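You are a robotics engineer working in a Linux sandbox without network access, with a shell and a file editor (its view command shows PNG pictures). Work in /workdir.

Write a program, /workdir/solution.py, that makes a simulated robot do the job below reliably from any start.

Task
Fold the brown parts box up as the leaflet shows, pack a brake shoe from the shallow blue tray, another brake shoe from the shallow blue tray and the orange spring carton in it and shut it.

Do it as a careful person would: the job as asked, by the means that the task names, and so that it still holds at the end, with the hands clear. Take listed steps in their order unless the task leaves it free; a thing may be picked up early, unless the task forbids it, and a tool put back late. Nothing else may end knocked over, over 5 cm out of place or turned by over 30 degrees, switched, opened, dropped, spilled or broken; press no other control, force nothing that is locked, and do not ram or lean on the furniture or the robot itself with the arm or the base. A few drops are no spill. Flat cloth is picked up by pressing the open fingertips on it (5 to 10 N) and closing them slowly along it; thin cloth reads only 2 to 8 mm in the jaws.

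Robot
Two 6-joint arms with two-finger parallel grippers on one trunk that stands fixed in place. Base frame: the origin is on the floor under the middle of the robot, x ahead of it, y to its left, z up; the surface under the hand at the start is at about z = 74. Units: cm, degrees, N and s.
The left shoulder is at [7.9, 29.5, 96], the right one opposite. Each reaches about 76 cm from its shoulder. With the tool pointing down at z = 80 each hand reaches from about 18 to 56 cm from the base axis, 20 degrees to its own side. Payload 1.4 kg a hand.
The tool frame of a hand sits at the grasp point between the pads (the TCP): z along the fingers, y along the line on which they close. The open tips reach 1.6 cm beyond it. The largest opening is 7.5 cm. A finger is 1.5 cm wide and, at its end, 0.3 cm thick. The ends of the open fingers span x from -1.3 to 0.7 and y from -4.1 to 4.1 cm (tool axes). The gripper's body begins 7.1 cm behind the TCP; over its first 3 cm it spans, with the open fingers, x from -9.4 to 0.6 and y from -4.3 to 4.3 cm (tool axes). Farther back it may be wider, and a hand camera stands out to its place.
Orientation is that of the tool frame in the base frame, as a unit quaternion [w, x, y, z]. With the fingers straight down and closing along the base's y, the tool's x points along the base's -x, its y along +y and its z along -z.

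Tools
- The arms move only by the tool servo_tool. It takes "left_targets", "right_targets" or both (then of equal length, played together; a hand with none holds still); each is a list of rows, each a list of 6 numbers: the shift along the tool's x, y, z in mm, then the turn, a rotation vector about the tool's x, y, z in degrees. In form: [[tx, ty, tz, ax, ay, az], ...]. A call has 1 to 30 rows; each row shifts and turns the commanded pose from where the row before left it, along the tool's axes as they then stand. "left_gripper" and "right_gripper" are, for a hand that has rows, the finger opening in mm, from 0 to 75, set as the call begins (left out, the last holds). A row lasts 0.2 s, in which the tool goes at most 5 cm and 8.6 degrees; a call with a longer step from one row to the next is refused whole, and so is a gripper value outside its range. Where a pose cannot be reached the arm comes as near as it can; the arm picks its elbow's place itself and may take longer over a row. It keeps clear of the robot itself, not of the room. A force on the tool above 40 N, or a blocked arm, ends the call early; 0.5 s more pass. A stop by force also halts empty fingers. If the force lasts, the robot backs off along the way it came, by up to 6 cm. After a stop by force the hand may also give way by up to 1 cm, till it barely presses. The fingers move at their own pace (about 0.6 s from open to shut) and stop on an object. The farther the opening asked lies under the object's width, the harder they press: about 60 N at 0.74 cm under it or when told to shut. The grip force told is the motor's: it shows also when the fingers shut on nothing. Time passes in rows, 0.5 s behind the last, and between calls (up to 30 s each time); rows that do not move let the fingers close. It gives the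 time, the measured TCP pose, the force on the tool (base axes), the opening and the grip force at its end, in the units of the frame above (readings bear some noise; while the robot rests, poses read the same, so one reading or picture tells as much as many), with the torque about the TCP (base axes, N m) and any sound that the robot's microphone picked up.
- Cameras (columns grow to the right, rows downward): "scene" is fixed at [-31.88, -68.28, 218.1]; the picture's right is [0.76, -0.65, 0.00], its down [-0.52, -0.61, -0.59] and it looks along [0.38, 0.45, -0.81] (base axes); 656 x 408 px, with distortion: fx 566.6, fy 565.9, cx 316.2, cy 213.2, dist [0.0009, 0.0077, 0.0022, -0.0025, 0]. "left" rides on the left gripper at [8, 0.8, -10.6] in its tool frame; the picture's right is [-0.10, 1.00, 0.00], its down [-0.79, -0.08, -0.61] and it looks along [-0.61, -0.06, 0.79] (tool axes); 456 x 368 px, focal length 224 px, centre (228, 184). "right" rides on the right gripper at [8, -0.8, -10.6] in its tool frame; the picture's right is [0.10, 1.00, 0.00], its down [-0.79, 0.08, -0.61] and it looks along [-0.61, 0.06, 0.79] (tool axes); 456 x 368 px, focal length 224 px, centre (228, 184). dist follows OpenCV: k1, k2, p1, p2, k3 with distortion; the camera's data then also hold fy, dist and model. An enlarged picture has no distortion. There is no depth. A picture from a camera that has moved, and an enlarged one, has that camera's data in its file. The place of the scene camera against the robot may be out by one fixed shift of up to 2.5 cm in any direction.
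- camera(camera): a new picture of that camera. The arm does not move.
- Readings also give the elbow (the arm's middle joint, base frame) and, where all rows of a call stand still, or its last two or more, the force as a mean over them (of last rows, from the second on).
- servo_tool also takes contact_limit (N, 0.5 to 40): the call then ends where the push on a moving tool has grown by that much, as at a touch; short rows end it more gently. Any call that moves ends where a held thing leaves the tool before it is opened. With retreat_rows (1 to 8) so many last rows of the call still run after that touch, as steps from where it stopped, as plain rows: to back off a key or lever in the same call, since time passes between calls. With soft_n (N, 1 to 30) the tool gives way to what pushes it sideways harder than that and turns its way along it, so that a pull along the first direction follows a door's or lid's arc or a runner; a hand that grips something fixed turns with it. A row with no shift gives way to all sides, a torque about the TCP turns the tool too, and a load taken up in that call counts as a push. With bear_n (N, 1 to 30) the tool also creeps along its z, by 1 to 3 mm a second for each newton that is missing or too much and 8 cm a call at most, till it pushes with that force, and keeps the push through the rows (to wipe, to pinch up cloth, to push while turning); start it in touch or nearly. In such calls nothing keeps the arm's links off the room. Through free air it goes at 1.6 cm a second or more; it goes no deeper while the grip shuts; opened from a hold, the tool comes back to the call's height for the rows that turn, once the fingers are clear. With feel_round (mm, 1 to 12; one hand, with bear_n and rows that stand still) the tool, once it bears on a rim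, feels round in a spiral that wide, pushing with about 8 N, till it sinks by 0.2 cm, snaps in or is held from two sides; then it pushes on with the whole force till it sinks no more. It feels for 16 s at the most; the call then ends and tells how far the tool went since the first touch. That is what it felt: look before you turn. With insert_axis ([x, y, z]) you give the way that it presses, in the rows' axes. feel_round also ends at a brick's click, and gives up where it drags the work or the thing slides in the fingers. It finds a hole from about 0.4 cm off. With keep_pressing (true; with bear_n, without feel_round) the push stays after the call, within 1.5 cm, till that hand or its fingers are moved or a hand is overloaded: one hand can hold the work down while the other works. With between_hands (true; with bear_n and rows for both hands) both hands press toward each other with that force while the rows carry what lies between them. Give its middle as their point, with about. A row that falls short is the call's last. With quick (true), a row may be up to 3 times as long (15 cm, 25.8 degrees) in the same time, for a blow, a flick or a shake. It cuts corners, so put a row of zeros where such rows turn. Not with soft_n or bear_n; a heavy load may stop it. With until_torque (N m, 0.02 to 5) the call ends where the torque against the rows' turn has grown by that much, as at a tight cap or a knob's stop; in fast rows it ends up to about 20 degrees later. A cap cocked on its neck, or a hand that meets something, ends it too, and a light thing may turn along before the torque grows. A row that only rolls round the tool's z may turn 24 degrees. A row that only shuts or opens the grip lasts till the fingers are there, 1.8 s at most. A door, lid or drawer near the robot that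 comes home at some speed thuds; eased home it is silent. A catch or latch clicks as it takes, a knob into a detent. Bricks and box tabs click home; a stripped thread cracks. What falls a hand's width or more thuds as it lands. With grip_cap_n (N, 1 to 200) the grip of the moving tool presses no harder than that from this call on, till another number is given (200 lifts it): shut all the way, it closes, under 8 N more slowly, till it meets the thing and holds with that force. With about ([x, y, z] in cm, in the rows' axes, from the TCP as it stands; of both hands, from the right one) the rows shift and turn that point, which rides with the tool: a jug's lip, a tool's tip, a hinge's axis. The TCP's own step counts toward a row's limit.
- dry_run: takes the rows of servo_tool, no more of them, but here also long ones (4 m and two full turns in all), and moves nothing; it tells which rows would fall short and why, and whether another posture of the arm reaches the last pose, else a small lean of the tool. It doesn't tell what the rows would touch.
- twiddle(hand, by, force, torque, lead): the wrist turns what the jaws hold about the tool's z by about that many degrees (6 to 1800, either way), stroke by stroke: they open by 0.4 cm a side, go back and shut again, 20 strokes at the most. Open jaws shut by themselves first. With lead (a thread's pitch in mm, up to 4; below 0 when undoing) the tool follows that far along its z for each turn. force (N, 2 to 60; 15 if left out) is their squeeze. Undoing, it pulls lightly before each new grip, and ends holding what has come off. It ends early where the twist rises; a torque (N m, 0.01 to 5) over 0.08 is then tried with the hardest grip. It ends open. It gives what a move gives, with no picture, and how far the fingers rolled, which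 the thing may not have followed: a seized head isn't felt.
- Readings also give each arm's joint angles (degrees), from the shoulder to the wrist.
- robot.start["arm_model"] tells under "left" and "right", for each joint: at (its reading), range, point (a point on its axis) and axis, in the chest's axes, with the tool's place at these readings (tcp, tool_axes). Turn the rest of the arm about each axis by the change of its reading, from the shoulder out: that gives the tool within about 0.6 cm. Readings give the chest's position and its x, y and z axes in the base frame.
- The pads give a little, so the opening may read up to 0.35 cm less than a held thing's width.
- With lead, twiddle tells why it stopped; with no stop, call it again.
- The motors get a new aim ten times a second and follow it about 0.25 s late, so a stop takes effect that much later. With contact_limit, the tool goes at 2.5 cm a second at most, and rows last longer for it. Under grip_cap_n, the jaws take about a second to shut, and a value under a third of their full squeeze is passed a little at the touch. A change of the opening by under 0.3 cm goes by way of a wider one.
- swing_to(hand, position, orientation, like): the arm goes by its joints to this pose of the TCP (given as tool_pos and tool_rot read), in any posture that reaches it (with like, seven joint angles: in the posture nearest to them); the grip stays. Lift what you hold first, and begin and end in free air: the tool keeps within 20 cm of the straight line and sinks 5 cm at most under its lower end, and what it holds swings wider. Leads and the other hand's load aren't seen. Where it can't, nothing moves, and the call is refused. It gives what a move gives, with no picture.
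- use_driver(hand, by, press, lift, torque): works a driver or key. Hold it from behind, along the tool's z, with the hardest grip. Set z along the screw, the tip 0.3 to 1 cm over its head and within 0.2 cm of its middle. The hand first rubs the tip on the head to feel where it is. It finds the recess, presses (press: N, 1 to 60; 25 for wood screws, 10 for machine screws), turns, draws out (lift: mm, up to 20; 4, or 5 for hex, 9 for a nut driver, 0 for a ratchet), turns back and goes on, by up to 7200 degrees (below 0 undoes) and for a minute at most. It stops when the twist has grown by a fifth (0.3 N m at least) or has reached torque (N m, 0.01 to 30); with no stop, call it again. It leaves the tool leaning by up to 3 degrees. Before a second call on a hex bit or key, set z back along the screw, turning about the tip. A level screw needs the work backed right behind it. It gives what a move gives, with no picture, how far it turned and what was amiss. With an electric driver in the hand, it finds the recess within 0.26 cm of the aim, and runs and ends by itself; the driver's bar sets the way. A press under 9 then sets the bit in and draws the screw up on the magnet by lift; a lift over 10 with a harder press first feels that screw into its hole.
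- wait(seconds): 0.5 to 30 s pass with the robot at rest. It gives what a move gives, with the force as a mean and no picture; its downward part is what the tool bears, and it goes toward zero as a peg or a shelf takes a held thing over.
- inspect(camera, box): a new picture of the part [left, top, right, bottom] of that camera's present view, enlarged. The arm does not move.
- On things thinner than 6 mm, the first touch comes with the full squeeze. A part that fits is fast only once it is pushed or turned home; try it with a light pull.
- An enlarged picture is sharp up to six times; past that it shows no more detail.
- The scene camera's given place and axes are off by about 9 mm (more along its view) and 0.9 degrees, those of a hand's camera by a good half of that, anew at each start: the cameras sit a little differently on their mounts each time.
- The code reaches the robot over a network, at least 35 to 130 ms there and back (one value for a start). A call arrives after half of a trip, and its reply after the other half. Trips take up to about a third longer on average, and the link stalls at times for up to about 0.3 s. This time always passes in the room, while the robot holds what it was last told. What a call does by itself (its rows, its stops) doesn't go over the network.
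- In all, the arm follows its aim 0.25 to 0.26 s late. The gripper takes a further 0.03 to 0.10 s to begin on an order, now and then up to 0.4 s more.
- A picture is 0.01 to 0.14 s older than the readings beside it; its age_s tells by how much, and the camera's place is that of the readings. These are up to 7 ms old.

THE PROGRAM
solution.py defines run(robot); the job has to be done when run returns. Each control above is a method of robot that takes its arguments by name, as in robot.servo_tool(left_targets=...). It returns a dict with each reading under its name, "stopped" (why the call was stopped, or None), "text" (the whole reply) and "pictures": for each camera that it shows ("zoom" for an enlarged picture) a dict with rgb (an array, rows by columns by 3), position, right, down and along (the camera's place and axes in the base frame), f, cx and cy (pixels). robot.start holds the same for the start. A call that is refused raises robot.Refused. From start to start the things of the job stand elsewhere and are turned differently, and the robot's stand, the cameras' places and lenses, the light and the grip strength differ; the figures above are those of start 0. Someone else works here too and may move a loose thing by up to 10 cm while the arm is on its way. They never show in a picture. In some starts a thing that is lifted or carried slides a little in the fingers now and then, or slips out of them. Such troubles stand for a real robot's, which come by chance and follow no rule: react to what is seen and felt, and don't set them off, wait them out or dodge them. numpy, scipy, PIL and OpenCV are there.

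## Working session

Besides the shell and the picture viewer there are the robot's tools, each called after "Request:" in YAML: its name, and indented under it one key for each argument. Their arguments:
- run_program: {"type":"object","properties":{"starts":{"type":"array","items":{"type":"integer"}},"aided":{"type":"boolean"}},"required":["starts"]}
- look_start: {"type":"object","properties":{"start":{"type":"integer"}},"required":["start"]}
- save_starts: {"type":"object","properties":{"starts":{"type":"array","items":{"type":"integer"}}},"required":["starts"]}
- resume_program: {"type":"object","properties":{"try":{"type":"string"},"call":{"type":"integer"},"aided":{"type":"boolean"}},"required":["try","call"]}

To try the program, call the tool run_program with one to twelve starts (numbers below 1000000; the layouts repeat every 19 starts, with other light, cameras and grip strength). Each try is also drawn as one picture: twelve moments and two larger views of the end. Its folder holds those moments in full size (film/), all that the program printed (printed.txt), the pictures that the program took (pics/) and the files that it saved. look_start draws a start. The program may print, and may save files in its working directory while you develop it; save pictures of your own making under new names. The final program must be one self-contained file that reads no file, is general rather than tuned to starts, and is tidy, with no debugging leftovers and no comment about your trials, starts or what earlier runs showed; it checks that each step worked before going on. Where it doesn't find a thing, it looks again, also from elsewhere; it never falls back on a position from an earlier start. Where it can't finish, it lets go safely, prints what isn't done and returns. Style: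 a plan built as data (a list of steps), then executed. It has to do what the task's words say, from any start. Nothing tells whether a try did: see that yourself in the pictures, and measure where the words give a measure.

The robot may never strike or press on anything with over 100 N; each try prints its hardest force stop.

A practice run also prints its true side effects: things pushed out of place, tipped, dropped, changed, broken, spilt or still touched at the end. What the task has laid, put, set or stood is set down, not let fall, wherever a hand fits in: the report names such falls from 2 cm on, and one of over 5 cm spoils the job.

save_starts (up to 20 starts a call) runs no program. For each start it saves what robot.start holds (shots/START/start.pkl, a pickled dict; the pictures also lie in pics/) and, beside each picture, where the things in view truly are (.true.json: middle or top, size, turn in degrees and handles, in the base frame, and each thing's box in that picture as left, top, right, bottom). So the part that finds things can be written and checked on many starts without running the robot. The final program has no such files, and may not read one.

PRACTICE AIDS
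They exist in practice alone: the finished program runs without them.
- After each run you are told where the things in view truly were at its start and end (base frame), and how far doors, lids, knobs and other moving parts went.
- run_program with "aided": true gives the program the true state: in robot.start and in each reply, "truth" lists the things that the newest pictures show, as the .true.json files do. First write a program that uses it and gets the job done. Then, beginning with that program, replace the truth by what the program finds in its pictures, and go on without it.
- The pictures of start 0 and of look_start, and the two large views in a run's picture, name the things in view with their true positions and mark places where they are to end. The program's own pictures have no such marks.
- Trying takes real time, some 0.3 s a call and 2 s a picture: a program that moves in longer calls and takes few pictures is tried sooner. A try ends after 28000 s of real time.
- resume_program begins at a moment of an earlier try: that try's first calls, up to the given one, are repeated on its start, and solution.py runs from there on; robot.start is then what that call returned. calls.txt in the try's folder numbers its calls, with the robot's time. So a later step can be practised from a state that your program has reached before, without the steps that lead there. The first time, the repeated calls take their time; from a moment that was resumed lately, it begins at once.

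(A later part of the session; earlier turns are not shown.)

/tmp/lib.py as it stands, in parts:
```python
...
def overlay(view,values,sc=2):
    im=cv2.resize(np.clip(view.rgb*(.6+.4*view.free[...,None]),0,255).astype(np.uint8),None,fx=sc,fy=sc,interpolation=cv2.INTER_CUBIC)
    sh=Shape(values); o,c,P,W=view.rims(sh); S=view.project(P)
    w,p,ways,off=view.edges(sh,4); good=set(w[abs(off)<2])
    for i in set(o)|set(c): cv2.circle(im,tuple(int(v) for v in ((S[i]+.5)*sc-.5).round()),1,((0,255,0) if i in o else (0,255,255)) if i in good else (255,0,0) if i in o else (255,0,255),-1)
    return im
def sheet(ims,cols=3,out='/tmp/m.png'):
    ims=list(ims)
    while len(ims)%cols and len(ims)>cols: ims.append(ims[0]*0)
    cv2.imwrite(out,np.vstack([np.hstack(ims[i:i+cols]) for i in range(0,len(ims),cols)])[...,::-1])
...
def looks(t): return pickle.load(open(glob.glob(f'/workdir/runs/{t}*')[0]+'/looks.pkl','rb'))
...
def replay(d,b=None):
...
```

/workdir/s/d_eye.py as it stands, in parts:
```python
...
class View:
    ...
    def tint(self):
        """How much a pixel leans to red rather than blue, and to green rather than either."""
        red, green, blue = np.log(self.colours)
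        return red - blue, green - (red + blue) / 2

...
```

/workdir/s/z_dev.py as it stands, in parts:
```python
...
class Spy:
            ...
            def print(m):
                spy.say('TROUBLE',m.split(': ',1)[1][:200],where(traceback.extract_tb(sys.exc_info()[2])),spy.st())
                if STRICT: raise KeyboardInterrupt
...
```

Request:
run_program:
  starts: [38,42,49,53,56,47]
  aided: true

```text
start 38: the program ran to its end; ended at 727 s after 357 calls; force stops 1, the hardest at 40 N; side effects: none; picture: runs/091_start38/film.png
truly, at the start (base frame, cm): brown parts box middle [37.0, 21.0, 74.1], turned 15.0 degrees; brake shoe middle [42.2, -13.1, 75.4], turned -86.0 degrees; brown parts box inside top [37.0, 21.2, 74.3], turned 15.0 degrees; brake shoe middle [32.7, -13.1, 75.4], turned -93.0 degrees; orange spring carton middle [23.2, -13.2, 75.4], turned -93.0 degrees; shallow blue tray middle [32.7, -13.1, 74.5], turned -89.0 degrees; brown parts box left side middle [25.2, 18.0, 74.1], turned to 0.0 degrees (shut 90.0, open 0.0); brown parts box left front ear middle [28.2, 6.6, 74.1], turned to -0.0 degrees (shut 90.0, open 0.0); brown parts box inner wall middle [41.4, 4.1, 74.1], turned to -0.0 degrees (shut 90.0, open 0.0); brown parts box front wall middle [40.0, 9.7, 74.1], turned to -0.0 degrees (shut 90.0, open 0.0); brown parts box wall top middle [40.7, 6.9, 74.1], turned to -0.0 degrees (shut 90.0, open 0.0); brown parts box left back ear middle [22.3, 29.3, 74.1], turned to 0.0 degrees (shut 90.0, open 0.0); brown parts box back wall middle [34.1, 32.4, 74.1], turned to -0.0 degrees (shut 90.0, open 0.0); brown parts box right side middle [48.9, 24.1, 74.1], turned to 0.0 degrees (shut 90.0,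 open 0.0); brown parts box right front ear middle [51.8, 12.7, 74.1], turned to -0.0 degrees (shut 90.0, open 0.0); brown parts box right back ear middle [45.9, 35.4, 74.1], turned to 0.0 degrees (shut 90.0, open 0.0)
truly, at the end (base frame, cm): brown parts box middle [38.0, 23.9, 74.1], turned 3.0 degrees; brake shoe middle [42.2, -13.1, 75.4], turned -86.0 degrees; brown parts box inside top [38.0, 24.1, 74.3], turned 3.0 degrees; brake shoe middle [32.7, -13.1, 75.4], turned -93.0 degrees; orange spring carton middle [23.2, -13.2, 75.4], turned -93.0 degrees; brown parts box inner wall middle [38.7, 9.7, 79.5], turned to 26.0 degrees (shut 90.0, open 0.0); brown parts box wall top middle [38.7, 10.1, 76.7], turned to 33.3 degrees (shut 90.0, open 0.0); brown parts box front wall middle [38.6, 12.5, 75.3], turned to 26.4 degrees (shut 90.0, open 0.0); brown parts box left front ear middle [31.5, 14.2, 76.9], turned to 78.8 degrees (shut 90.0, open 0.0); brown parts box right front ear middle [45.2, 15.3, 76.8], turned to 87.2 degrees (shut 90.0, open 0.0); shallow blue tray middle [32.7, -13.1, 74.5], turned -89.0 degrees; brown parts box left back ear middle [30.6, 32.6, 76.9], turned to 85.5 degrees (shut 90.0, open 0.0); brown parts box right back ear middle [44.4, 33.3, 76.8], turned to 86.0 degrees (shut 90.0, open 0.0); brown parts box back wall middle [37.4, 35.7, 74.1], turned to 0.0 degrees (shut 90.0, open 0.0); brown parts box right side middle [47.7, 24.5, 76.7], turned to 88.5 degrees (shut 90.0, open 0.0); brown parts box left side middle [28.2, 23.4, 76.7], turned to 86.5 degrees (shut 90.0, open 0.0)
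truly, parts that move: brown parts box left side turns from 90 (shut) to 0 (open) degrees: 0 at the start, 0 to 150.4 on the way, 86.5 at the end; brown parts box left front ear turns from 90 (shut) to 0 (open) degrees: -0 at the start, -37.7 to 133.1 on the way, 78.8 at the end; brown parts box inner wall turns from 90 (shut) to 0 (open) degrees: -0 at the start, -2.5 to 123.9 on the way, 26 at the end; brown parts box front wall turns from 90 (shut) to 0 (open) degrees: -0 at the start, -2.1 to 90.6 on the way, 26.4 at the end; brown parts box wall top turns from 90 (shut) to 0 (open) degrees: -0 at the start, -0.8 to 60.4 on the way, 33.3 at the end; brown parts box left back ear turns from 90 (shut) to 0 (open) degrees: 0 at the start, -38.2 to 147.2 on the way, 85.5 at the end; brown parts box back wall turns from 90 (shut) to 0 (open) degrees: -0 at the start, -0.6 to 1 on the way, 0 at the end; brown parts box right side turns from 90 (shut) to 0 (open) degrees: 0 at the start, 0 to 152.7 on the way, 88.5 at the end

start 42: the program ran to its end; ended at 1126 s after 582 calls; force stops 0; side effects: none; picture: runs/091_start42/film.png
truly, at the start (base frame, cm): brown parts box middle [35.9, 16.4, 74.1], turned -12.0 degrees; brake shoe middle [27.2, -23.4, 75.4], turned 88.0 degrees; brown parts box inside top [36.0, 16.6, 74.3], turned -12.0 degrees; brake shoe middle [36.7, -24.3, 75.4], turned 81.0 degrees; orange spring carton middle [46.1, -25.1, 75.4], turned 81.0 degrees; green t-shirt middle [30.5, -53.3, 79.3], its own corners (two of the hem, then the upper outer ends) [[37.1, -52.4, 74.6], [35.9, -49.8, 74.5], [39.2, -53.5, 74.5], [32.7, -42.7, 79.8]], the middle of its top edge [27.3, -49.6, 84.7], 11% lying open; brown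 parts box front wall middle [33.6, 4.9, 74.1], turned to -0.0 degrees (shut 90.0, open 0.0); brown parts box left side middle [24.0, 18.9, 74.1], turned to 0.0 degrees (shut 90.0, open 0.0); brown parts box left front ear middle [21.6, 7.4, 74.1], turned to -0.0 degrees (shut 90.0, open 0.0); brown parts box wall top middle [33.0, 2.1, 74.1], turned to -0.0 degrees (shut 90.0, open 0.0); brown parts box inner wall middle [32.4, -0.7, 74.1], turned to -0.0 degrees (shut 90.0, open 0.0); brown parts box back wall middle [38.3, 27.9, 74.1], turned to -0.0 degrees (shut 90.0, open 0.0); brown parts box right side middle [47.9, 13.9, 74.1], turned to 0.0 degrees (shut 90.0, open 0.0); brown parts box left back ear middle [26.4, 30.3, 74.1], turned to 0.0 degrees (shut 90.0, open 0.0); brown parts box right front ear middle [45.5, 2.4, 74.1], turned to -0.0 degrees (shut 90.0, open 0.0); large white tub middle [43.5, -54.0, 78.2], turned -90.0 degrees
truly, at the end (base frame, cm): brown parts box middle [34.8, 14.1, 74.1], turned -3.0 degrees; brake shoe middle [28.8, 13.0, 75.3], turned -95.0 degrees; brown parts box inside top [34.8, 14.2, 74.3], turned -3.0 degrees; brake shoe middle [36.7, -24.3, 75.4], turned 81.0 degrees; orange spring carton middle [46.1, -25.1, 75.4], turned 81.0 degrees; brown parts box lid middle [35.9, 34.3, 82.3], turned to 1.2 degrees (shut 90.0, open 0.0); brown parts box left lid wing middle [26.6, 33.9, 84.1], turned to 89.6 degrees (shut 90.0, open 0.0); brown parts box right lid wing middle [45.0, 32.9, 84.1], turned to 89.5 degrees (shut 90.0, open 0.0); brown parts box left back ear middle [28.5, 23.4, 76.8], turned to 87.5 degrees (shut 90.0, open 0.0); brown parts box lid flap middle [36.2, 41.3, 89.5], turned to 51.4 degrees (shut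 90.0, open 0.0); brown parts box back wall middle [35.4, 25.3, 75.6], turned to 35.3 degrees (shut 90.0, open 0.0); brown parts box right back ear middle [42.1, 22.7, 76.7], turned to 87.6 degrees (shut 90.0, open 0.0); brown parts box left side middle [25.1, 14.6, 76.7], turned to 88.8 degrees (shut 90.0, open 0.0); brown parts box right side middle [44.5, 13.6, 76.7], turned to 89.1 degrees (shut 90.0, open 0.0); brown parts box wall top middle [34.4, 5.2, 79.3], turned to 82.5 degrees (shut 90.0, open 0.0); shallow blue tray middle [36.6, -24.3, 74.5], turned 85.0 degrees
truly, parts that move: brown parts box front wall turns from 90 (shut) to 0 (open) degrees: -0 at the start, -2.2 to 90.6 on the way, 89.5 at the end; brown parts box left side turns from 90 (shut) to 0 (open) degrees: 0 at the start, 0 to 150 on the way, 88.8 at the end; brown parts box left front ear turns from 90 (shut) to 0 (open) degrees: -0 at the start, -35.7 to 131.2 on the way, 89.6 at the end; brown parts box wall top turns from 90 (shut) to 0 (open) degrees: -0 at the start, -0.9 to 83.1 on the way, 82.5 at the end; brown parts box inner wall turns from 90 (shut) to 0 (open) degrees: -0 at the start, -0 to 124.2 on the way, 96.6 at the end; brown parts box back wall turns from 90 (shut) to 0 (open) degrees: -0 at the start, -1.4 to 90.5 on the way, 35.3 at the end; brown parts box right side turns from 90 (shut) to 0 (open) degrees: 0 at the start, 0 to 152.8 on the way, 89.1 at the end; brown parts box left back ear turns from 90 (shut) to 0 (open) degrees: 0 at the start, -36.2 to 147.6 on the way, 87.5 at the end

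start 49: the program ran to its end; ended at 1199 s after 610 calls; force stops 0; side effects: none; picture: runs/091_start49/film.png
truly, at the start (base frame, cm): brown parts box middle [45.2, 24.8, 74.1], turned 31.0 degrees; brake shoe middle [47.0, -11.4, 75.4], turned -106.0 degrees; brown parts box inside top [45.1, 25.0, 74.3], turned 31.0 degrees; brake shoe middle [56.3, -13.4, 75.4], turned -99.0 degrees; orange spring carton middle [37.7, -9.4, 75.4], turned -106.0 degrees; green t-shirt middle [45.5, -48.3, 79.3], its own corners (two of the hem, then the upper outer ends) [[52.1, -47.4, 74.6], [50.9, -44.8, 74.5], [54.2, -48.5, 74.5], [47.7, -37.7, 79.8]], the middle of its top edge [42.3, -44.6, 84.7], 11% lying open; brown parts box left side middle [34.8, 18.5, 74.1], turned to 0.0 degrees (shut 90.0, open 0.0); brown parts box left front ear middle [40.9, 8.5, 74.1], turned to -0.0 degrees (shut 90.0, open 0.0); brown parts box left back ear middle [28.7, 28.4, 74.1], turned to 0.0 degrees (shut 90.0, open 0.0); large white tub middle [58.5, -49.0, 78.2], turned -90.0 degrees; brown parts box front wall middle [51.3, 14.8, 74.1], turned to -0.0 degrees (shut 90.0, open 0.0); brown parts box back wall middle [39.1, 34.9, 74.1], turned to -0.0 degrees (shut 90.0, open 0.0); brown parts box wall top middle [52.8, 12.4, 74.1], turned to -0.0 degrees (shut 90.0, open 0.0); brown parts box inner wall middle [54.3, 10.0, 74.1], turned to -0.0 degrees (shut 90.0, open 0.0); brown parts box left lid wing middle [23.5, 38.9, 74.1], turned to 0.0 degrees (shut 90.0, open 0.0); red t-shirt middle [69.3, -48.4, 79.3], its own corners (two of the hem, then the upper outer ends) [[68.4, -41.9, 74.6], [65.8, -43.1, 74.5], [69.5, -39.8, 74.5], [58.7, -46.3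, 79.8]], the middle of its top edge [65.6, -51.7, 84.7], 11% lying open
truly, at the end (base frame, cm): brown parts box middle [37.0, 14.2, 74.1], turned -2.0 degrees; brake shoe middle [31.0, 13.0, 75.3], turned -90.0 degrees; brown parts box inside top [37.0, 14.3, 74.3], turned -2.0 degrees; brake shoe middle [56.3, -13.4, 75.4], turned -99.0 degrees; orange spring carton middle [37.7, -9.4, 75.4], turned -106.0 degrees; brown parts box lid middle [37.7, 34.4, 82.3], turned to 1.4 degrees (shut 90.0, open 0.0); brown parts box left lid wing middle [28.5, 33.8, 84.1], turned to 89.9 degrees (shut 90.0, open 0.0); brown parts box right lid wing middle [46.9, 33.2, 84.1], turned to 90.5 degrees (shut 90.0, open 0.0); brown parts box left back ear middle [30.5, 23.3, 76.7], turned to 87.6 degrees (shut 90.0, open 0.0); brown parts box lid flap middle [38.0, 41.4, 89.6], turned to 51.1 degrees (shut 90.0, open 0.0); brown parts box back wall middle [37.4, 25.4, 75.6], turned to 35.3 degrees (shut 90.0, open 0.0); brown parts box right back ear middle [44.2, 22.8, 76.7], turned to 87.8 degrees (shut 90.0, open 0.0); brown parts box left side middle [27.4, 14.5, 76.7], turned to 89.0 degrees (shut 90.0, open 0.0); brown parts box right side middle [46.7, 13.8, 76.7], turned to 89.4 degrees (shut 90.0, open 0.0); brown parts box wall top middle [36.7, 5.3, 79.3], turned to 86.2 degrees (shut 90.0, open 0.0); brown parts box inner wall middle [36.8, 5.7, 76.8], turned to 93.0 degrees (shut 90.0, open 0.0)
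truly, parts that move: brown parts box left side turns from 90 (shut) to 0 (open) degrees: 0 at the start, 0 to 149.9 on the way, 89 at the end; brown parts box left front ear turns from 90 (shut) to 0 (open) degrees: -0 at the start, -41.6 to 134.4 on the way, 89.6 at the end; brown parts box left back ear turns from 90 (shut) to 0 (open) degrees: 0 at the start, -41.6 to 147.7 on the way, 87.6 at the end; brown parts box front wall turns from 90 (shut) to 0 (open) degrees: -0 at the start, -1.5 to 90.7 on the way, 89.4 at the end; brown parts box back wall turns from 90 (shut) to 0 (open) degrees: -0 at the start, -1.8 to 90.5 on the way, 35.3 at the end; brown parts box wall top turns from 90 (shut) to 0 (open) degrees: -0 at the start, -0.7 to 87.3 on the way, 86.2 at the end; brown parts box inner wall turns from 90 (shut) to 0 (open) degrees: -0 at the start, -0 to 124.6 on the way, 93 at the end; brown parts box left lid wing turns from 90 (shut) to 0 (open) degrees: 0 at the start, 0 to 152 on the way, 89.9 at the end

start 53: the program ran to its end; ended at 496 s after 264 calls; force stops 0; side effects: none; picture: runs/091_start53/film.png
truly, at the start (base frame, cm): brown parts box middle [28.7, 26.6, 74.1], turned 19.0 degrees; brake shoe middle [30.4, -14.8, 75.4], turned -178.0 degrees; brown parts box inside top [28.6, 26.8, 74.3], turned 19.0 degrees; brake shoe middle [31.4, -24.2, 75.4], turned -171.0 degrees; orange spring carton middle [29.4, -5.4, 75.4], turned -178.0 degrees; shallow blue tray middle [30.4, -14.8, 74.5], turned -174.0 degrees; brown parts box front wall middle [32.5, 15.5, 74.1], turned to -0.0 degrees (shut 90.0, open 0.0); brown parts box right side middle [40.2, 30.6, 74.1], turned to 0.0 degrees (shut 90.0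, open 0.0); brown parts box wall top middle [33.5, 12.8, 74.1], turned to -0.0 degrees (shut 90.0, open 0.0); brown parts box right front ear middle [44.0, 19.5, 74.1], turned to -0.0 degrees (shut 90.0, open 0.0); brown parts box inner wall middle [34.4, 10.1, 74.1], turned to 0.0 degrees (shut 90.0, open 0.0); brown parts box back wall middle [24.8, 37.7, 74.1], turned to -0.0 degrees (shut 90.0, open 0.0); brown parts box left side middle [17.1, 22.6, 74.1], turned to 0.0 degrees (shut 90.0, open 0.0); brown parts box left front ear middle [21.0, 11.5, 74.1], turned to -0.0 degrees (shut 90.0, open 0.0); brown parts box right back ear middle [36.4, 41.7, 74.1], turned to 0.0 degrees (shut 90.0, open 0.0); box leaflet middle [65.4, 17.6, 87.3], turned -79.0 degrees
truly, at the end (base frame, cm): brown parts box middle [35.3, 23.5, 74.2], turned 2.0 degrees; brake shoe middle [30.6, -16.2, 75.4], turned -179.0 degrees; brown parts box inside top [35.3, 23.6, 74.3], turned 2.0 degrees; brake shoe middle [31.5, -25.7, 75.4], turned -172.0 degrees; orange spring carton middle [29.7, -6.8, 75.4], turned -179.0 degrees; brown parts box left front ear middle [25.1, 11.5, 76.7], turned to -15.7 degrees (shut 90.0, open 0.0); brown parts box inner wall middle [35.8, 6.1, 74.9], turned to 17.8 degrees (shut 90.0, open 0.0); brown parts box wall top middle [35.7, 8.8, 74.2], turned to -0.8 degrees (shut 90.0, open 0.0); brown parts box front wall middle [35.7, 11.7, 74.2], turned to -0.0 degrees (shut 90.0, open 0.0); brown parts box left back ear middle [24.5, 34.7, 76.7], turned to -16.1 degrees (shut 90.0, open 0.0); brown parts box left side middle [25.6, 23.2, 76.7], turned to 87.7 degrees (shut 90.0, open 0.0); brown parts box back wall middle [35.0, 35.2, 74.1], turned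 to 0.0 degrees (shut 90.0, open 0.0); brown parts box left lid wing middle [23.5, 46.4, 74.2], turned to 0.2 degrees (shut 90.0, open 0.0); brown parts box right front ear middle [46.7, 12.3, 76.6], turned to -24.2 degrees (shut 90.0, open 0.0); brown parts box lid middle [34.7, 46.4, 74.1], turned to 0.0 degrees (shut 90.0, open 0.0); brown parts box right back ear middle [42.1, 32.7, 76.9], turned to 85.7 degrees (shut 90.0, open 0.0)
truly, parts that move: brown parts box front wall turns from 90 (shut) to 0 (open) degrees: -0 at the start, -0.3 to 0.6 on the way, -0 at the end; brown parts box right side turns from 90 (shut) to 0 (open) degrees: 0 at the start, 0 to 153 on the way, 86.3 at the end; brown parts box wall top turns from 90 (shut) to 0 (open) degrees: -0 at the start, -0.8 to 8.6 on the way, -0.8 at the end; brown parts box right front ear turns from 90 (shut) to 0 (open) degrees: -0 at the start, -47.7 to 0.1 on the way, -24.2 at the end; brown parts box inner wall turns from 90 (shut) to 0 (open) degrees: 0 at the start, 0 to 44.4 on the way, 17.8 at the end; brown parts box back wall turns from 90 (shut) to 0 (open) degrees: -0 at the start, -0.8 to 0.7 on the way, 0 at the end; brown parts box left side turns from 90 (shut) to 0 (open) degrees: 0 at the start, 0 to 149.4 on the way, 87.7 at the end; brown parts box left front ear turns from 90 (shut) to 0 (open) degrees: -0 at the start, -33.4 to 0.3 on the way, -15.7 at the end

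start 56: the program ran to its end; ended at 493 s after 263 calls; force stops 0; side effects: none; picture: runs/091_start56/film.png
truly, at the start (base frame, cm): brown parts box middle [40.8, 26.2, 74.1], turned 1.0 degrees; brake shoe middle [54.9, -7.5, 75.4], turned 88.0 degrees; brown parts box inside top [40.8, 26.4, 74.3], turned 1.0 degrees; brake shoe middle [45.4, -7.8, 75.4], turned 95.0 degrees; orange spring carton middle [64.3, -7.2, 75.4], turned 88.0 degrees; green t-shirt middle [40.6, -43.3, 79.3], its own corners (two of the hem, then the upper outer ends) [[47.1, -42.4, 74.6], [45.9, -39.8, 74.5], [49.2, -43.4, 74.5], [42.7, -32.6, 79.8]], the middle of its top edge [37.3, -39.6, 84.7], 11% lying open; brown parts box left side middle [28.6, 25.9, 74.1], turned to 0.0 degrees (shut 90.0, open 0.0); brown parts box left front ear middle [28.9, 14.2, 74.1], turned to -0.0 degrees (shut 90.0, open 0.0); brown parts box front wall middle [41.1, 14.5, 74.1], turned to -0.0 degrees (shut 90.0, open 0.0); brown parts box wall top middle [41.2, 11.6, 74.1], turned to -0.0 degrees (shut 90.0, open 0.0); large white tub middle [53.5, -44.0, 78.2], turned -90.0 degrees; brown parts box left back ear middle [28.3, 37.6, 74.1], turned to 0.0 degrees (shut 90.0, open 0.0); brown parts box inner wall middle [41.2, 8.8, 74.1], turned to -0.0 degrees (shut 90.0, open 0.0); brown parts box back wall middle [40.5, 38.0, 74.1], turned to -0.0 degrees (shut 90.0, open 0.0); brown parts box right side middle [53.0, 26.6, 74.1], turned to 0.0 degrees (shut 90.0, open 0.0); brown parts box right front ear middle [53.3, 14.8, 74.1], turned to -0.0 degrees (shut 90.0, open 0.0)
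truly, at the end (base frame, cm): brown parts box middle [35.6, 23.1, 74.2], turned 1.0 degrees; brake shoe middle [54.9, -7.5, 75.4], turned 88.0 degrees; brown parts box inside top [35.6, 23.3, 74.3], turned 1.0 degrees; brake shoe middle [45.4, -7.8, 75.4], turned 95.0 degrees; orange spring carton middle [64.3, -7.2, 75.4], turned 88.0 degrees; brown parts box left front ear middle [25.1, 11.4, 76.7], turned to -20.7 degrees (shut 90.0, open 0.0); brown parts box inner wall middle [35.9, 5.8, 74.9], turned to 18.4 degrees (shut 90.0, open 0.0); brown parts box wall top middle [35.9, 8.5, 74.2], turned to -0.6 degrees (shut 90.0, open 0.0); brown parts box front wall middle [35.8, 11.4, 74.2], turned to -0.0 degrees (shut 90.0, open 0.0); brown parts box left back ear middle [24.7, 34.4, 76.7], turned to -20.7 degrees (shut 90.0, open 0.0); brown parts box left side middle [25.9, 22.9, 76.7], turned to 88.1 degrees (shut 90.0, open 0.0); brown parts box back wall middle [35.4, 34.8, 74.1], turned to 0.0 degrees (shut 90.0, open 0.0); brown parts box left lid wing middle [24.0, 46.2, 74.2], turned to 0.0 degrees (shut 90.0, open 0.0); brown parts box right front ear middle [46.8, 11.8, 76.6], turned to -23.7 degrees (shut 90.0, open 0.0); brown parts box lid middle [35.2, 46.0, 74.1], turned to -0.0 degrees (shut 90.0, open 0.0); brown parts box right back ear middle [42.4, 32.3, 76.9], turned to 86.0 degrees (shut 90.0, open 0.0)
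truly, parts that move: brown parts box left side turns from 90 (shut) to 0 (open) degrees: 0 at the start, 0 to 150.1 on the way, 88.1 at the end; brown parts box left front ear turns from 90 (shut) to 0 (open) degrees: -0 at the start, -40.7 to -0 on the way, -20.7 at the end; brown parts box front wall turns from 90 (shut) to 0 (open) degrees: -0 at the start, -0.4 to 0.4 on the way, -0 at the end; brown parts box wall top turns from 90 (shut) to 0 (open) degrees: -0 at the start, -0.7 to 8.3 on the way, -0.6 at the end; brown parts box left back ear turns from 90 (shut) to 0 (open) degrees: 0 at the start, -40.3 to 0.1 on the way, -20.7 at the end; brown parts box inner wall turns from 90 (shut) to 0 (open) degrees: -0 at the start, -0 to 44.6 on the way, 18.4 at the end; brown parts box back wall turns from 90 (shut) to 0 (open) degrees: -0 at the start, -0.3 to 0.9 on the way, 0 at the end; brown parts box right side turns from 90 (shut) to 0 (open) degrees: 0 at the start, 0 to 152.8 on the way, 86.4 at the end

start 47: the program ran to its end; ended at 700 s after 353 calls; force stops 0; side effects: none; picture: runs/091_start47/film.png
truly, at the start (base frame, cm): brown parts box middle [33.6, 25.6, 74.1], turned 12.0 degrees; brake shoe middle [45.1, -12.4, 75.4], turned -81.0 degrees; brown parts box inside top [33.6, 25.8, 74.3], turned 12.0 degrees; brake shoe middle [35.7, -13.5, 75.4], turned -88.0 degrees; green t-shirt middle [30.5, -48.3, 79.3], its own corners (two of the hem, then the upper outer ends) [[37.1, -47.4, 74.6], [35.9, -44.8, 74.5], [39.2, -48.5, 74.5], [32.7, -37.7, 79.8]], the middle of its top edge [27.3, -44.6, 84.7], 11% lying open; large white tub middle [43.5, -49.0, 78.2], turned -90.0 degrees; red t-shirt middle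 [54.3, -48.4, 79.3], its own corners (two of the hem, then the upper outer ends) [[53.4, -41.9, 74.6], [50.8, -43.1, 74.5], [54.5, -39.8, 74.5], [43.7, -46.3, 79.8]], the middle of its top edge [50.6, -51.7, 84.7], 11% lying open; brown parts box front wall middle [36.1, 14.2, 74.1], turned to -0.0 degrees (shut 90.0, open 0.0); brown parts box left side middle [21.7, 23.0, 74.1], turned to 0.0 degrees (shut 90.0, open 0.0); brown parts box wall top middle [36.8, 11.4, 74.1], turned to -0.0 degrees (shut 90.0, open 0.0); brown parts box right side middle [45.6, 28.3, 74.1], turned to 0.0 degrees (shut 90.0, open 0.0); brown parts box back wall middle [31.1, 37.1, 74.1], turned to -0.0 degrees (shut 90.0, open 0.0); brown parts box left front ear middle [24.2, 11.5, 74.1], turned to -0.0 degrees (shut 90.0, open 0.0); brown parts box inner wall middle [37.4, 8.6, 74.1], turned to -0.0 degrees (shut 90.0, open 0.0); brown parts box right front ear middle [48.1, 16.8, 74.1], turned to -0.0 degrees (shut 90.0, open 0.0); brown parts box left back ear middle [19.2, 34.4, 74.1], turned to 0.0 degrees (shut 90.0, open 0.0)
truly, at the end (base frame, cm): brown parts box middle [39.3, 20.4, 74.2], turned 1.0 degrees; brake shoe middle [45.1, -12.4, 75.4], turned -81.0 degrees; brown parts box inside top [39.3, 20.5, 74.3], turned 1.0 degrees; brake shoe middle [35.7, -13.5, 75.4], turned -88.0 degrees; orange spring carton middle [26.3, -14.5, 75.4], turned -88.0 degrees; brown parts box left lid wing middle [27.6, 43.4, 74.2], turned to 0.1 degrees (shut 90.0, open 0.0); brown parts box lid middle [38.8, 43.3, 74.1], turned to 0.2 degrees (shut 90.0, open 0.0); brown parts box left back ear middle [32.3, 29.2, 76.8], turned to 86.3 degrees (shut 90.0, open 0.0); brown parts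 box lid flap middle [38.6, 54.0, 74.2], turned to 0.0 degrees (shut 90.0, open 0.0); brown parts box back wall middle [39.0, 32.1, 74.2], turned to -0.3 degrees (shut 90.0, open 0.0); shallow blue tray middle [35.7, -13.5, 74.5], turned -84.0 degrees; brown parts box right back ear middle [45.9, 29.5, 76.7], turned to 86.2 degrees (shut 90.0, open 0.0); brown parts box right lid wing middle [50.0, 43.8, 74.2], turned to 0.2 degrees (shut 90.0, open 0.0); brown parts box left side middle [29.6, 20.2, 76.7], turned to 89.0 degrees (shut 90.0, open 0.0); brown parts box wall top middle [39.4, 11.5, 79.3], turned to 83.5 degrees (shut 90.0, open 0.0); brown parts box right side middle [48.9, 20.5, 76.7], turned to 89.7 degrees (shut 90.0, open 0.0)
truly, parts that move: brown parts box front wall turns from 90 (shut) to 0 (open) degrees: -0 at the start, -1.2 to 90.6 on the way, 89.5 at the end; brown parts box left side turns from 90 (shut) to 0 (open) degrees: 0 at the start, 0 to 149.8 on the way, 89 at the end; brown parts box wall top turns from 90 (shut) to 0 (open) degrees: -0 at the start, -0.6 to 83.5 on the way, 83.5 at the end; brown parts box right side turns from 90 (shut) to 0 (open) degrees: 0 at the start, 0 to 152.7 on the way, 89.7 at the end; brown parts box back wall turns from 90 (shut) to 0 (open) degrees: -0 at the start, -0.8 to 0.7 on the way, -0.3 at the end; brown parts box left front ear turns from 90 (shut) to 0 (open) degrees: -0 at the start, -35.2 to 131.7 on the way, 89.6 at the end; brown parts box inner wall turns from 90 (shut) to 0 (open) degrees: -0 at the start, -0.1 to 123.3 on the way, 95.6 at the end; brown parts box right front ear turns from 90 (shut) to 0 (open) degrees: -0 at the start, -46.7 to 147.2 on the way, 89.6 at the end
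```

```bash
cd /workdir; for s in 53 56 47; do echo == $s; tail -22 runs/091_start$s/log.txt | cut -c1-260; done
```

```text
== 53
[166]   look [36.3 22.8  0.1] e[ 1.1 -0.8 -1.7] q1.00,0.97,286
[168]   look [36.3 22.9  0.1] e[ 1.1 -0.7 -1.7] q1.00,0.84,142
[170]   look [36.3 22.8  0.2] e[ 1.1 -0.8 -1.7] q1.00,0.95,211
[171] STEP 6 break in the inner wall t=316/315
[174]   look [36.5 22.8  0.2] e[ 1.3 -0.8 -1.7] q1.00,0.93,298
[186]   look [36.5 22.7  0.1] e[ 1.3 -0.8 -1.8] IW=16(-2) q1.00,0.90,290
[186] STEP 7 turn in the right back ear t=344/346
[188]   look [36.3 22.8  0.4] e[ 1.1 -0.7 -1.4] q1.00,0.83,120
[199]   look [36.5 22.9  0.1] e[ 1.2 -0.5 -1.4] RS=86 rbe=81(-4) q1.00,0.90,131
[199] STEP 8 turn in the left back ear t=384/401
[203] TROUBLE the left arm was halted: row 21 (row 21: the arm would meet the robot's body; short by 1.3 cm and 0.0 degrees) act:1148>travel:290>move:274 [35.3 23.4  1.5] t0 RS?=86 LS=88 rfe=-24 lfe=-16 rbe=86 lbe=-16 IW=18
[213]   look [36.4 22.7 -0.1] e[ 1.1 -0.8 -1.6] rbe=82(-4) q1.00,0.92,412
[215]   look [36.4 22.6 -0.1] e[ 1.1 -0.9 -1.6] LS=86 rbe=84 q1.00,0.85,130
[221] TROUBLE the left arm was halted: row 21 (row 21: the arm would meet the robot's body; short by 1.7 cm and 0.0 degrees) act:1148>travel:290>move:274 [35.3 23.4  1.5] t0 RS?=86 LS=88 rfe=-24 lfe=-16 rbe=86 lbe=-16 IW=18
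[231]   look [36.4 22.7  0. ] e[ 1.1 -0.8 -1.7] q1.00,0.92,413
[233]   look [36.4 22.7 -0. ] e[ 1.1 -0.8 -1.7] q1.00,0.86,131
[239] TROUBLE the left arm was halted: row 21 (row 21: the arm would meet the robot's body; short by 1.5 cm and 0.0 degrees) act:1148>travel:290>move:274 [35.3 23.5  1.6] t0 RS?=86 LS=88 rfe=-24 lfe=-16 rbe=86 lbe=-16 IW=18
[249]   look [36.4 22.7  0. ] e[ 1.1 -0.8 -1.5] q1.00,0.92,419
[251]   look [36.4 22.7 -0. ] e[ 1.1 -0.8 -1.6] q1.00,0.87,136
[257] TROUBLE the left arm was halted: row 20 (row 20: the arm would meet the robot's body; short by 0.3 cm and 0.0 degrees) act:1148>travel:290>move:274 [35.3 23.4  1.6] t0 RS?=86 LS=88 rfe=-24 lfe=-16 rbe=86 lbe=-16 IW=18
[263] FAILED turn in the left back ear
[264] END [35.3 23.5  1.6] t0 RS?=86 LS=88 rfe=-24 lfe=-16 rbe=86 lbe=-16 IW=18 t=496/514
== 56
[165]   look [36.6 22.8  0.5] e[ 1.  -0.4 -0.5] q1.00,0.97,282
[167]   look [36.6 22.8  0.5] e[ 1.  -0.4 -0.3] q1.00,0.86,136
[169]   look [36.6 22.8  0.5] e[ 1.  -0.4 -0.4] q1.00,0.94,217
[170] STEP 6 break in the inner wall t=314/298
[173]   look [36.7 22.7  0.6] e[ 1.1 -0.5 -0.3] q1.00,0.92,293
[185]   look [36.7 22.6  0.5] e[ 1.1 -0.5 -0.4] IW=17(-2) q1.00,0.92,291
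[185] STEP 7 turn in the right back ear t=342/330
[187]   look [36.6 22.8  0.7] e[ 1.  -0.3 -0.2] q1.00,0.81,107
[198]   look [36.6 23.   0.6] e[ 1.  -0.1 -0.3] RS=86 rbe=83(-3) q1.00,0.90,129
[198] STEP 8 turn in the left back ear t=382/381
[202] TROUBLE the left arm was halted: row 20 (row 20: the arm would meet the robot's body; short by 1.0 cm and 0.0 degrees) act:1148>travel:290>move:274 [35.6 23.1  0.8] t0 RS?=86 LS=88 rfe=-24 lfe=-21 rbe=86 lbe=-21 IW=19
[212]   look [36.5 22.7  0.5] e[ 0.9 -0.4 -0.4] rbe=83(-3) q1.00,0.93,431
[214]   look [36.6 22.7  0.5] e[ 1.  -0.4 -0.4] q1.00,0.82,120
[220] TROUBLE the left arm was halted: row 20 (row 20: the arm would meet the robot's body; short by 0.7 cm and 0.0 degrees) act:1148>travel:290>move:274 [35.6 23.1  0.8] t0 RS?=86 LS=88 rfe=-24 lfe=-21 rbe=86 lbe=-21 IW=18
[230]   look [36.5 22.7  0.5] e[ 0.9 -0.4 -0.6] rbe=83(-3) q1.00,0.93,437
[232]   look [36.6 22.7  0.5] e[ 1.  -0.4 -0.5] q1.00,0.83,118
[238] TROUBLE the left arm was halted: row 20 (row 20: the arm would meet the robot's body; short by 0.9 cm and 0.0 degrees) act:1148>travel:290>move:274 [35.6 23.1  1.2] t0 RS?=86 LS=88 rfe=-24 lfe=-21 rbe=86 lbe=-21 IW=18
[248]   look [36.6 22.7  0.6] e[ 1.  -0.4 -0.7] rbe=83(-3) q1.00,0.92,431
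[250]   look [36.6 22.7  0.6] e[ 1.  -0.4 -0.6] q1.00,0.79,115
[256] TROUBLE the left arm was halted: row 20 (row 20: the arm would meet the robot's body; short by 0.9 cm and 0.0 degrees) act:1148>travel:290>move:274 [35.6 23.1  1.2] t0 RS?=86 LS=88 rfe=-24 lfe=-21 rbe=86 lbe=-21 IW=18
[262] FAILED turn in the left back ear
[263] END [35.6 23.1  1. ] t0 RS?=86 LS=88 rfe=-24 lfe=-21 rbe=86 lbe=-21 IW=18 t=493/491
== 47
[299]   look [37.6 23.2  5.6] e[-1.1  0.1 -0.2] RS=89 LS=86(-3) lfe=90 rbe=86 FW=89 WT=84 IW=97 q1.00,0.96,427
[299] STEP 12 fold up the left wing t=622/684
[303]   look [37.7 23.   5.4] e[-1.  -0.1 -0.4] LS=90 q1.00,0.97,409
[306]    held 1.54
[311]   look [38.3 20.3  0.8] e[-1.  -0.1 -0. ] q1.00,0.97,402
[315]   LOOK FAILED [38.3 20.3  0.8] e[-1.  -0.1 -0.4] q0.09,0.76,278
[315]   LOOK FAILED [38.3 20.3  0.8] e[-1.  -0.1 -0.4] q0.10,0.43,139
[315] TROUBLE the box does not look as it should act:1087>hover:975>hover:806>look:800 [39.3 20.4  1.2] t0 RS?=90 LS=89 rfe?=90 lfe=90 rbe=86 lbe=86 FW?=90 WT=84 IW?=96
[323]   look [38.1 20.3  0.7] e[-1.2 -0.1 -0.2] q1.00,0.95,455
[326]   LOOK FAILED [38.1 20.3  0.7] e[-1.2 -0.1 -0.5] q0.10,0.74,286
[326]   LOOK FAILED [38.1 20.3  0.7] e[-1.2 -0.1 -0.5] q0.11,0.41,130
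[326] TROUBLE the box does not look as it should act:1087>hover:975>hover:806>look:800 [39.3 20.4  1.2] t0 RS?=90 LS=89 rfe?=90 lfe=90 rbe=86 lbe=86 FW?=90 WT=84 IW?=96
[334]   look [38.  20.4  0.8] e[-1.3 -0.  -0.1] q1.00,0.97,454
[337]   LOOK FAILED [38.  20.4  0.8] e[-1.3 -0.  -0.4] q0.10,0.77,284
[337]   LOOK FAILED [38.  20.4  0.8] e[-1.3 -0.  -0.4] q0.10,0.50,154
[337] TROUBLE the box does not look as it should act:1087>hover:975>hover:806>look:800 [39.3 20.4  1.2] t0 RS?=90 LS=89 rfe?=90 lfe=90 rbe=86 lbe=86 FW?=90 WT=84 IW?=96
[345]   look [38.  20.4  0.8] e[-1.3 -0.  -0.1] q1.00,0.97,455
[348]   LOOK FAILED [38.  20.4  0.8] e[-1.3 -0.  -0.4] q0.10,0.76,282
[348]   LOOK FAILED [38.  20.4  0.8] e[-1.3 -0.  -0.4] q0.11,0.32,96
[348] TROUBLE the box does not look as it should act:1087>hover:975>hover:806>look:800 [39.3 20.4  1.2] t0 RS?=90 LS=89 rfe?=90 lfe=90 rbe=86 lbe=86 FW?=90 WT=84 IW?=96
[352] FAILED fold up the left wing
[353] END [39.3 20.4  1. ] t0 RS=90 LS=89 rfe?=90 lfe?=90 rbe=86 lbe=86 FW?=90 WT=84 IW?=96 t=700/748
```

```bash
cd /workdir && for s in 38; do echo == $s; sed -n '/STEP 10/,$p' runs/091_start$s/log.txt | cut -c1-230; done;  for s in 42 49; do echo == $s; sed -n '/STEP 15/,$p' runs/091_start$s/log.txt | cut -c1-200 | head -24; done; cat lib.py
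```

```text
== 38
[237] STEP 10 turn in the left front ear t=480/526
[241]   look [36.7 23.2  0.8] e[-1.  -0.5 -0.4] rfe=92(+6) q1.00,0.90,168
[252]   look [36.5 23.6 -0.1] e[-1.  -0.1 -0.6] rfe=93(+8) lfe=47 q1.00,0.83,111
[260]   look [37.1 23.8  4.6] e[-1.1 -0.2 -0.5] rfe=90(+4) lfe=80 q1.00,0.77,138
[260] STEP 11 roll the front wall over and lock its tabs t=543/614
[264]   look [37.3 23.6  4.5] e[-0.9 -0.3 -0.7] rfe=90(+4) q1.00,0.92,243
[313]   look [37.2 23.1  1.6] e[-0.9 -0.3 -0.3] RS=88 rfe=79(-8) lfe=74(-12) FW=53 WT=30(-3) IW=80(+7) q1.00,0.94,387
[316]   look [37.1 23.2  1.5] e[-1.  -0.2 -0.5] rfe=79(-9) lfe=76(-10) WT=27(-6) IW=81(+8) q1.00,0.95,353
[325]    STOP stopped in row 1 (left hand): the force on the tool passed its limit at 40 N (the readings are from  act:1198>pinch:1232>move:269
[329] TROUBLE the right arm was halted: stopped in row 1 (left hand): the force on the tool passed its limit at 40 N (the readings are from after the stop); the commanded pose is now the measured one act:1198>pinch:1232>move:274 [
[338]   look [37.  22.3  2.6] e[-1.  -1.6 -0.3] rfe=78(-9) lfe=75(-4) FW=54(+28) IW=12(-14) q0.99,0.84,348
[341]   LOOK FAILED [37.  22.3  2.6] e[-1.  -1.6 -0.3] rfe=78(-9) lfe=75(-4) FW=54(+28) WT=29(-4) IW=12(-14) q0.99,0.52,190
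[341]   LOOK FAILED [37.  22.3  2.6] e[-1.  -1.6 -0.3] rfe=78(-9) lfe=75(-4) FW=54(+28) WT=29(-4) IW=12(-14) q0.99,0.58,203
[341] TROUBLE the box does not look as it should act:1191>hover:806>look:800 [38.  23.9  2.9] t0 RS=88 LS=86 rfe=87 lfe=79 rbe=86 lbe=86 FW=26 WT=33 IW=26
[349]   look [37.1 22.6  2.7] e[-0.9 -1.3 -0.2] rfe=77(-10) lfe=74(-5) rbe=83(-3) lbe=81(-4) FW=54(+27) IW=10(-16) q0.99,0.86,347
[352]   LOOK FAILED [37.1 22.6  2.7] e[-0.9 -1.3 -0.2] rfe=77(-10) lfe=74(-5) rbe=83(-3) lbe=81(-4) FW=54(+27) WT=30(-3) IW=10(-16) q0.98,0.55,200
[352]   LOOK FAILED [37.1 22.6  2.7] e[-0.9 -1.3 -0.2] rfe=77(-10) lfe=74(-5) rbe=83(-3) lbe=81(-4) FW=54(+27) WT=30(-3) IW=10(-16) q0.98,0.59,208
[352] TROUBLE the box does not look as it should act:1191>hover:806>look:800 [38.  23.9  2.9] t0 RS=88 LS=86 rfe=87 lfe=79 rbe=86 lbe=86 FW=26 WT=33 IW=26
[356] FAILED roll the front wall over and lock its tabs
[357] END [38.  23.9  2.9] t0 RS=88 LS=86 rfe=87 lfe=79 rbe=86 lbe=86 FW=26 WT=33 IW=26 t=727/817
== 42
[489] STEP 15 raise the back wall and lid t=951/1068
[492]   look [35.5 18.4 -0.7] e[-0.7  0.3  0.2] q0.99,0.89,372
[496]    held 1.38
[500]   look [35.4 17.3 -0.7] e[-0.7  0.4  0.6] flap=47 q1.00,0.91,362
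[504]    held 0.98
[506]   look [34.1 14.1 -2.5] e[-0.7  0.1  0.3] flap=90 q1.00,0.86,229
[523]   look [34.3 14.2 -2.9] e[-0.6  0.1  0.2] BW=40(-2) LID=3 flap=51 q1.00,0.88,212
[523] STEP 16 pack a brake shoe t=1024/1168
[525]   part 0.90 [ 25.5 -23.   88. ] e[-0.2  0.3  0. ]
[527]   part 0.82 [ 25.5 -23.   88. ] e[-0.2  0.3  0. ]
[531]    opening 2.03
[535]   look [34.1 14.4 -2.7] e[-0.8  0.4  0.6] q1.00,0.99,89
[541]    brought 8 [29.9 13.6]
[543]   look [34.3 14.4 -2.9] e[-0.6  0.4  0.5] q0.95,0.85,135
[544]   part 0.72 [ 29.7  12.8 262. ] e[-0.6 -0.1 -3. ]
[546]   part 0.39 None 
[546] TROUBLE the right hand cannot reach its place act:1497>find:1517>travel:290>move:257 [34.9 14.  -3.1] t0 RS?=89 LS?=89 rfe?=90 lfe=90 rbe=88 lbe=88 FW=90 WT=82 IW?=97 BW=42 LID=2 rw=90 lw=90 fla
[555]   look [34.1 14.5 -2.6] e[-0.7  0.4  0.4] BW=36 flap=53(+2) q0.97,0.89,399
[557]   part 0.40 None 
[557] TROUBLE the right hand cannot reach its place act:1497>find:1517>travel:290>move:257 [34.8 14.1 -3. ] t0 RS=89 LS=89 rfe?=90 lfe?=90 rbe=88 lbe=88 FW?=90 WT=82 IW?=97 BW=35 rw=90 lw=90 flap=51
[565]   look [34.1 14.6 -2.5] e[-0.7  0.5  0.5] flap=55(+4) q0.97,0.87,398
[567]   part 0.39 None 
[567] TROUBLE the right hand cannot reach its place act:1497>find:1517>travel:290>move:257 [34.8 14.1 -3. ] t0 RS=89 LS=89 rfe?=90 lfe?=90 rbe=88 lbe=88 FW?=90 WT=82 IW?=97 BW=35 rw=90 lw=90 flap=51
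[575]   look [34.1 14.6 -2.5] e[-0.7  0.5  0.5] flap=56(+4) q0.97,0.86,406
== 49
[517] STEP 15 raise the back wall and lid t=1032/1168
[520]   look [37.6 18.1 -0.5] e[ 0.7  0.1 -0.1] q0.99,0.93,380
[524]    held 1.65
[528]   look [37.6 16.5 -0.4] e[ 0.6  0.2 -0.1] flap=46 q1.00,0.94,392
[531]   look [37.7 16.4 -0.6] e[ 0.7  0.1 -0.3] q0.99,0.94,408
[535]    held 1.26
[537]   look [37.7 14.  -2.1] e[0.6 0.  0.1] rw=88(-3) flap=90 q0.99,0.89,247
[552]   look [37.8 14.1 -2.5] e[0.7 0.  0. ] BW=41(-3) LID=5(+2) flap=49(-2) q0.99,0.89,237
[552] STEP 16 pack a brake shoe t=1105/1271
[554]   part 0.74 [ 48.9 -12.8 238. ] e[  0.5  -1.  -16. ]
[556]   part 0.75 [ 49.3 -12.  250. ] e[ 0.9 -0.2 -4. ]
[560]    opening 2.03
[563]   look [37.7 14.1 -2.3] e[0.6 0.  0.2] IW=96(+4) q1.00,0.98,95
[569]    brought 12 [33.4 13.3]
[571]   look [38.  14.2 -2.5] e[ 0.9  0.1 -0.1] IW=96(+4) LID=6(+3) q0.94,0.81,134
[572]   part 0.73 [ 33.3  12.8 268. ] e[ 0.8 -0.2 -1. ]
[572] STEP 17 pack another brake shoe t=1140/1322
[574]   part 0.53 None 
[574] TROUBLE the right hand cannot reach its place act:1497>find:1517>travel:290>move:257 [37.1 14.1 -2.4] t0 RS?=89 LS=89 rfe?=90 lfe=90 rbe=88 lbe=88 FW?=89 WT=86 IW?=93 BW=43 LID=2 rw=90 lw=90 fla
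[583]   look [37.7 14.4 -2.2] e[ 0.7  0.2 -0.1] IW=96(+4) BW=35 LID=2 flap=53(+2) q0.96,0.95,429
[585]   part 0.53 None 
[585] TROUBLE the right hand cannot reach its place act:1497>find:1517>travel:290>move:257 [37.  14.2 -2. ] t0 RS=89 LS=89 rfe?=90 lfe?=90 rbe=88 lbe=88 FW?=89 WT=86 IW=93 BW=35 rw=90 lw=90 flap=51
[593]   look [37.6 14.4 -2.2] e[ 0.6  0.2 -0.1] IW=96(+4) flap=55(+4) q0.96,0.94,437
[595]   part 0.55 None 
import glob,pickle,time,sys,json
for f in sorted(glob.glob('/workdir/s/[a-y]_*.py')): exec(compile(open(f).read(),f,'exec'))
np.set_printoptions(suppress=True,precision=2,linewidth=200)
def overlay(view,values,sc=2):
    im=cv2.resize(np.clip(view.rgb*(.6+.4*view.free[...,None]),0,255).astype(np.uint8),None,fx=sc,fy=sc,interpolation=cv2.INTER_CUBIC)
    sh=Shape(values); o,c,P,W=view.rims(sh); S=view.project(P)
    w,p,ways,off=view.edges(sh,4); good=set(w[abs(off)<2])
    for i in set(o)|set(c): cv2.circle(im,tuple(int(v) for v in ((S[i]+.5)*sc-.5).round()),1,((0,255,0) if i in o else (0,255,255)) if i in good else (255,0,0) if i in o else (255,0,255),-1)
    return im
def sheet(ims,cols=3,out='/tmp/m.png'):
    ims=list(ims)
    while len(ims)%cols and len(ims)>cols: ims.append(ims[0]*0)
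    cv2.imwrite(out,np.vstack([np.hstack(ims[i:i+cols]) for i in range(0,len(ims),cols)])[...,::-1])
_d=open('/workdir/s/z_dev.py').read(); exec(_d[_d.index('SHORT='):_d.index('class Spy')]); exec(_d[_d.index('def state('):_d.index('def after(')])
def looks(t): return pickle.load(open(glob.glob(f'/workdir/runs/{t}*')[0]+'/looks.pkl','rb'))
class Replay:
    start=pickle.load(open('/workdir/shots/0/start.pkl','rb'))
    def camera(s,**k): return s.r
    inspect=camera
def replay(d,b=None):
    s=pickle.loads(d['state'])
    if b is None: b=Bench(Replay()); restore(b,s)
    else:
        for a,x in zip(b.arms,s['arms']): a.read,a.opening,a.aim=x['read'],x['opening'],Aim(*x['aim'])
    V=[]
    for r in d['replies']:
        (c,p),=r['pictures'].items(); b.robot.r=dict(r,pictures={c:dict(p,rgb=cv2.imdecode(p['rgb'],1))}); V.append(View(getattr(b,c)))
    return b,V
_l=Part.likeness; SC=[]
def _lk(s,*a): r=_l(s,*a); SC.append(r.max()); return r
Part.likeness=_lk
def score(): return max(SC[-13:])
```

```bash
cd /workdir && cat > /tmp/a.py <<'E'
exec(open('/workdir/lib.py').read())
ims=[]
L=looks('091_start47')
for d in L:
    if d['n']==315 and 'doubts' in d:
        b,V=replay(d)
        for v in V:
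            print(v.arm.name,v.rgb[-45:-10,170:290].mean(axis=(0,1)), np.median(v.tint[0]),np.median(v.tint[1]))
        ims+=[overlay(V[0],b.box.values,1),np.uint8(np.dstack([V[0].card*127+128]*3))]; break
for t in ('091_start42','091_start49'):
    P=[d for d in looks(t) if 'part' in d]
    for d in (P[0],P[3]):
        b,V=replay(d); ims.append(np.uint8(V[0].rgb))
sheet([cv2.resize(i,(400,323)) for i in ims])
E
python3 /tmp/a.py
```

```text
left [50.62 45.17 34.09] -0.20852792 -0.054626465
right [57.76 56.91 53.58] -0.0014954805 0.0065608025
```

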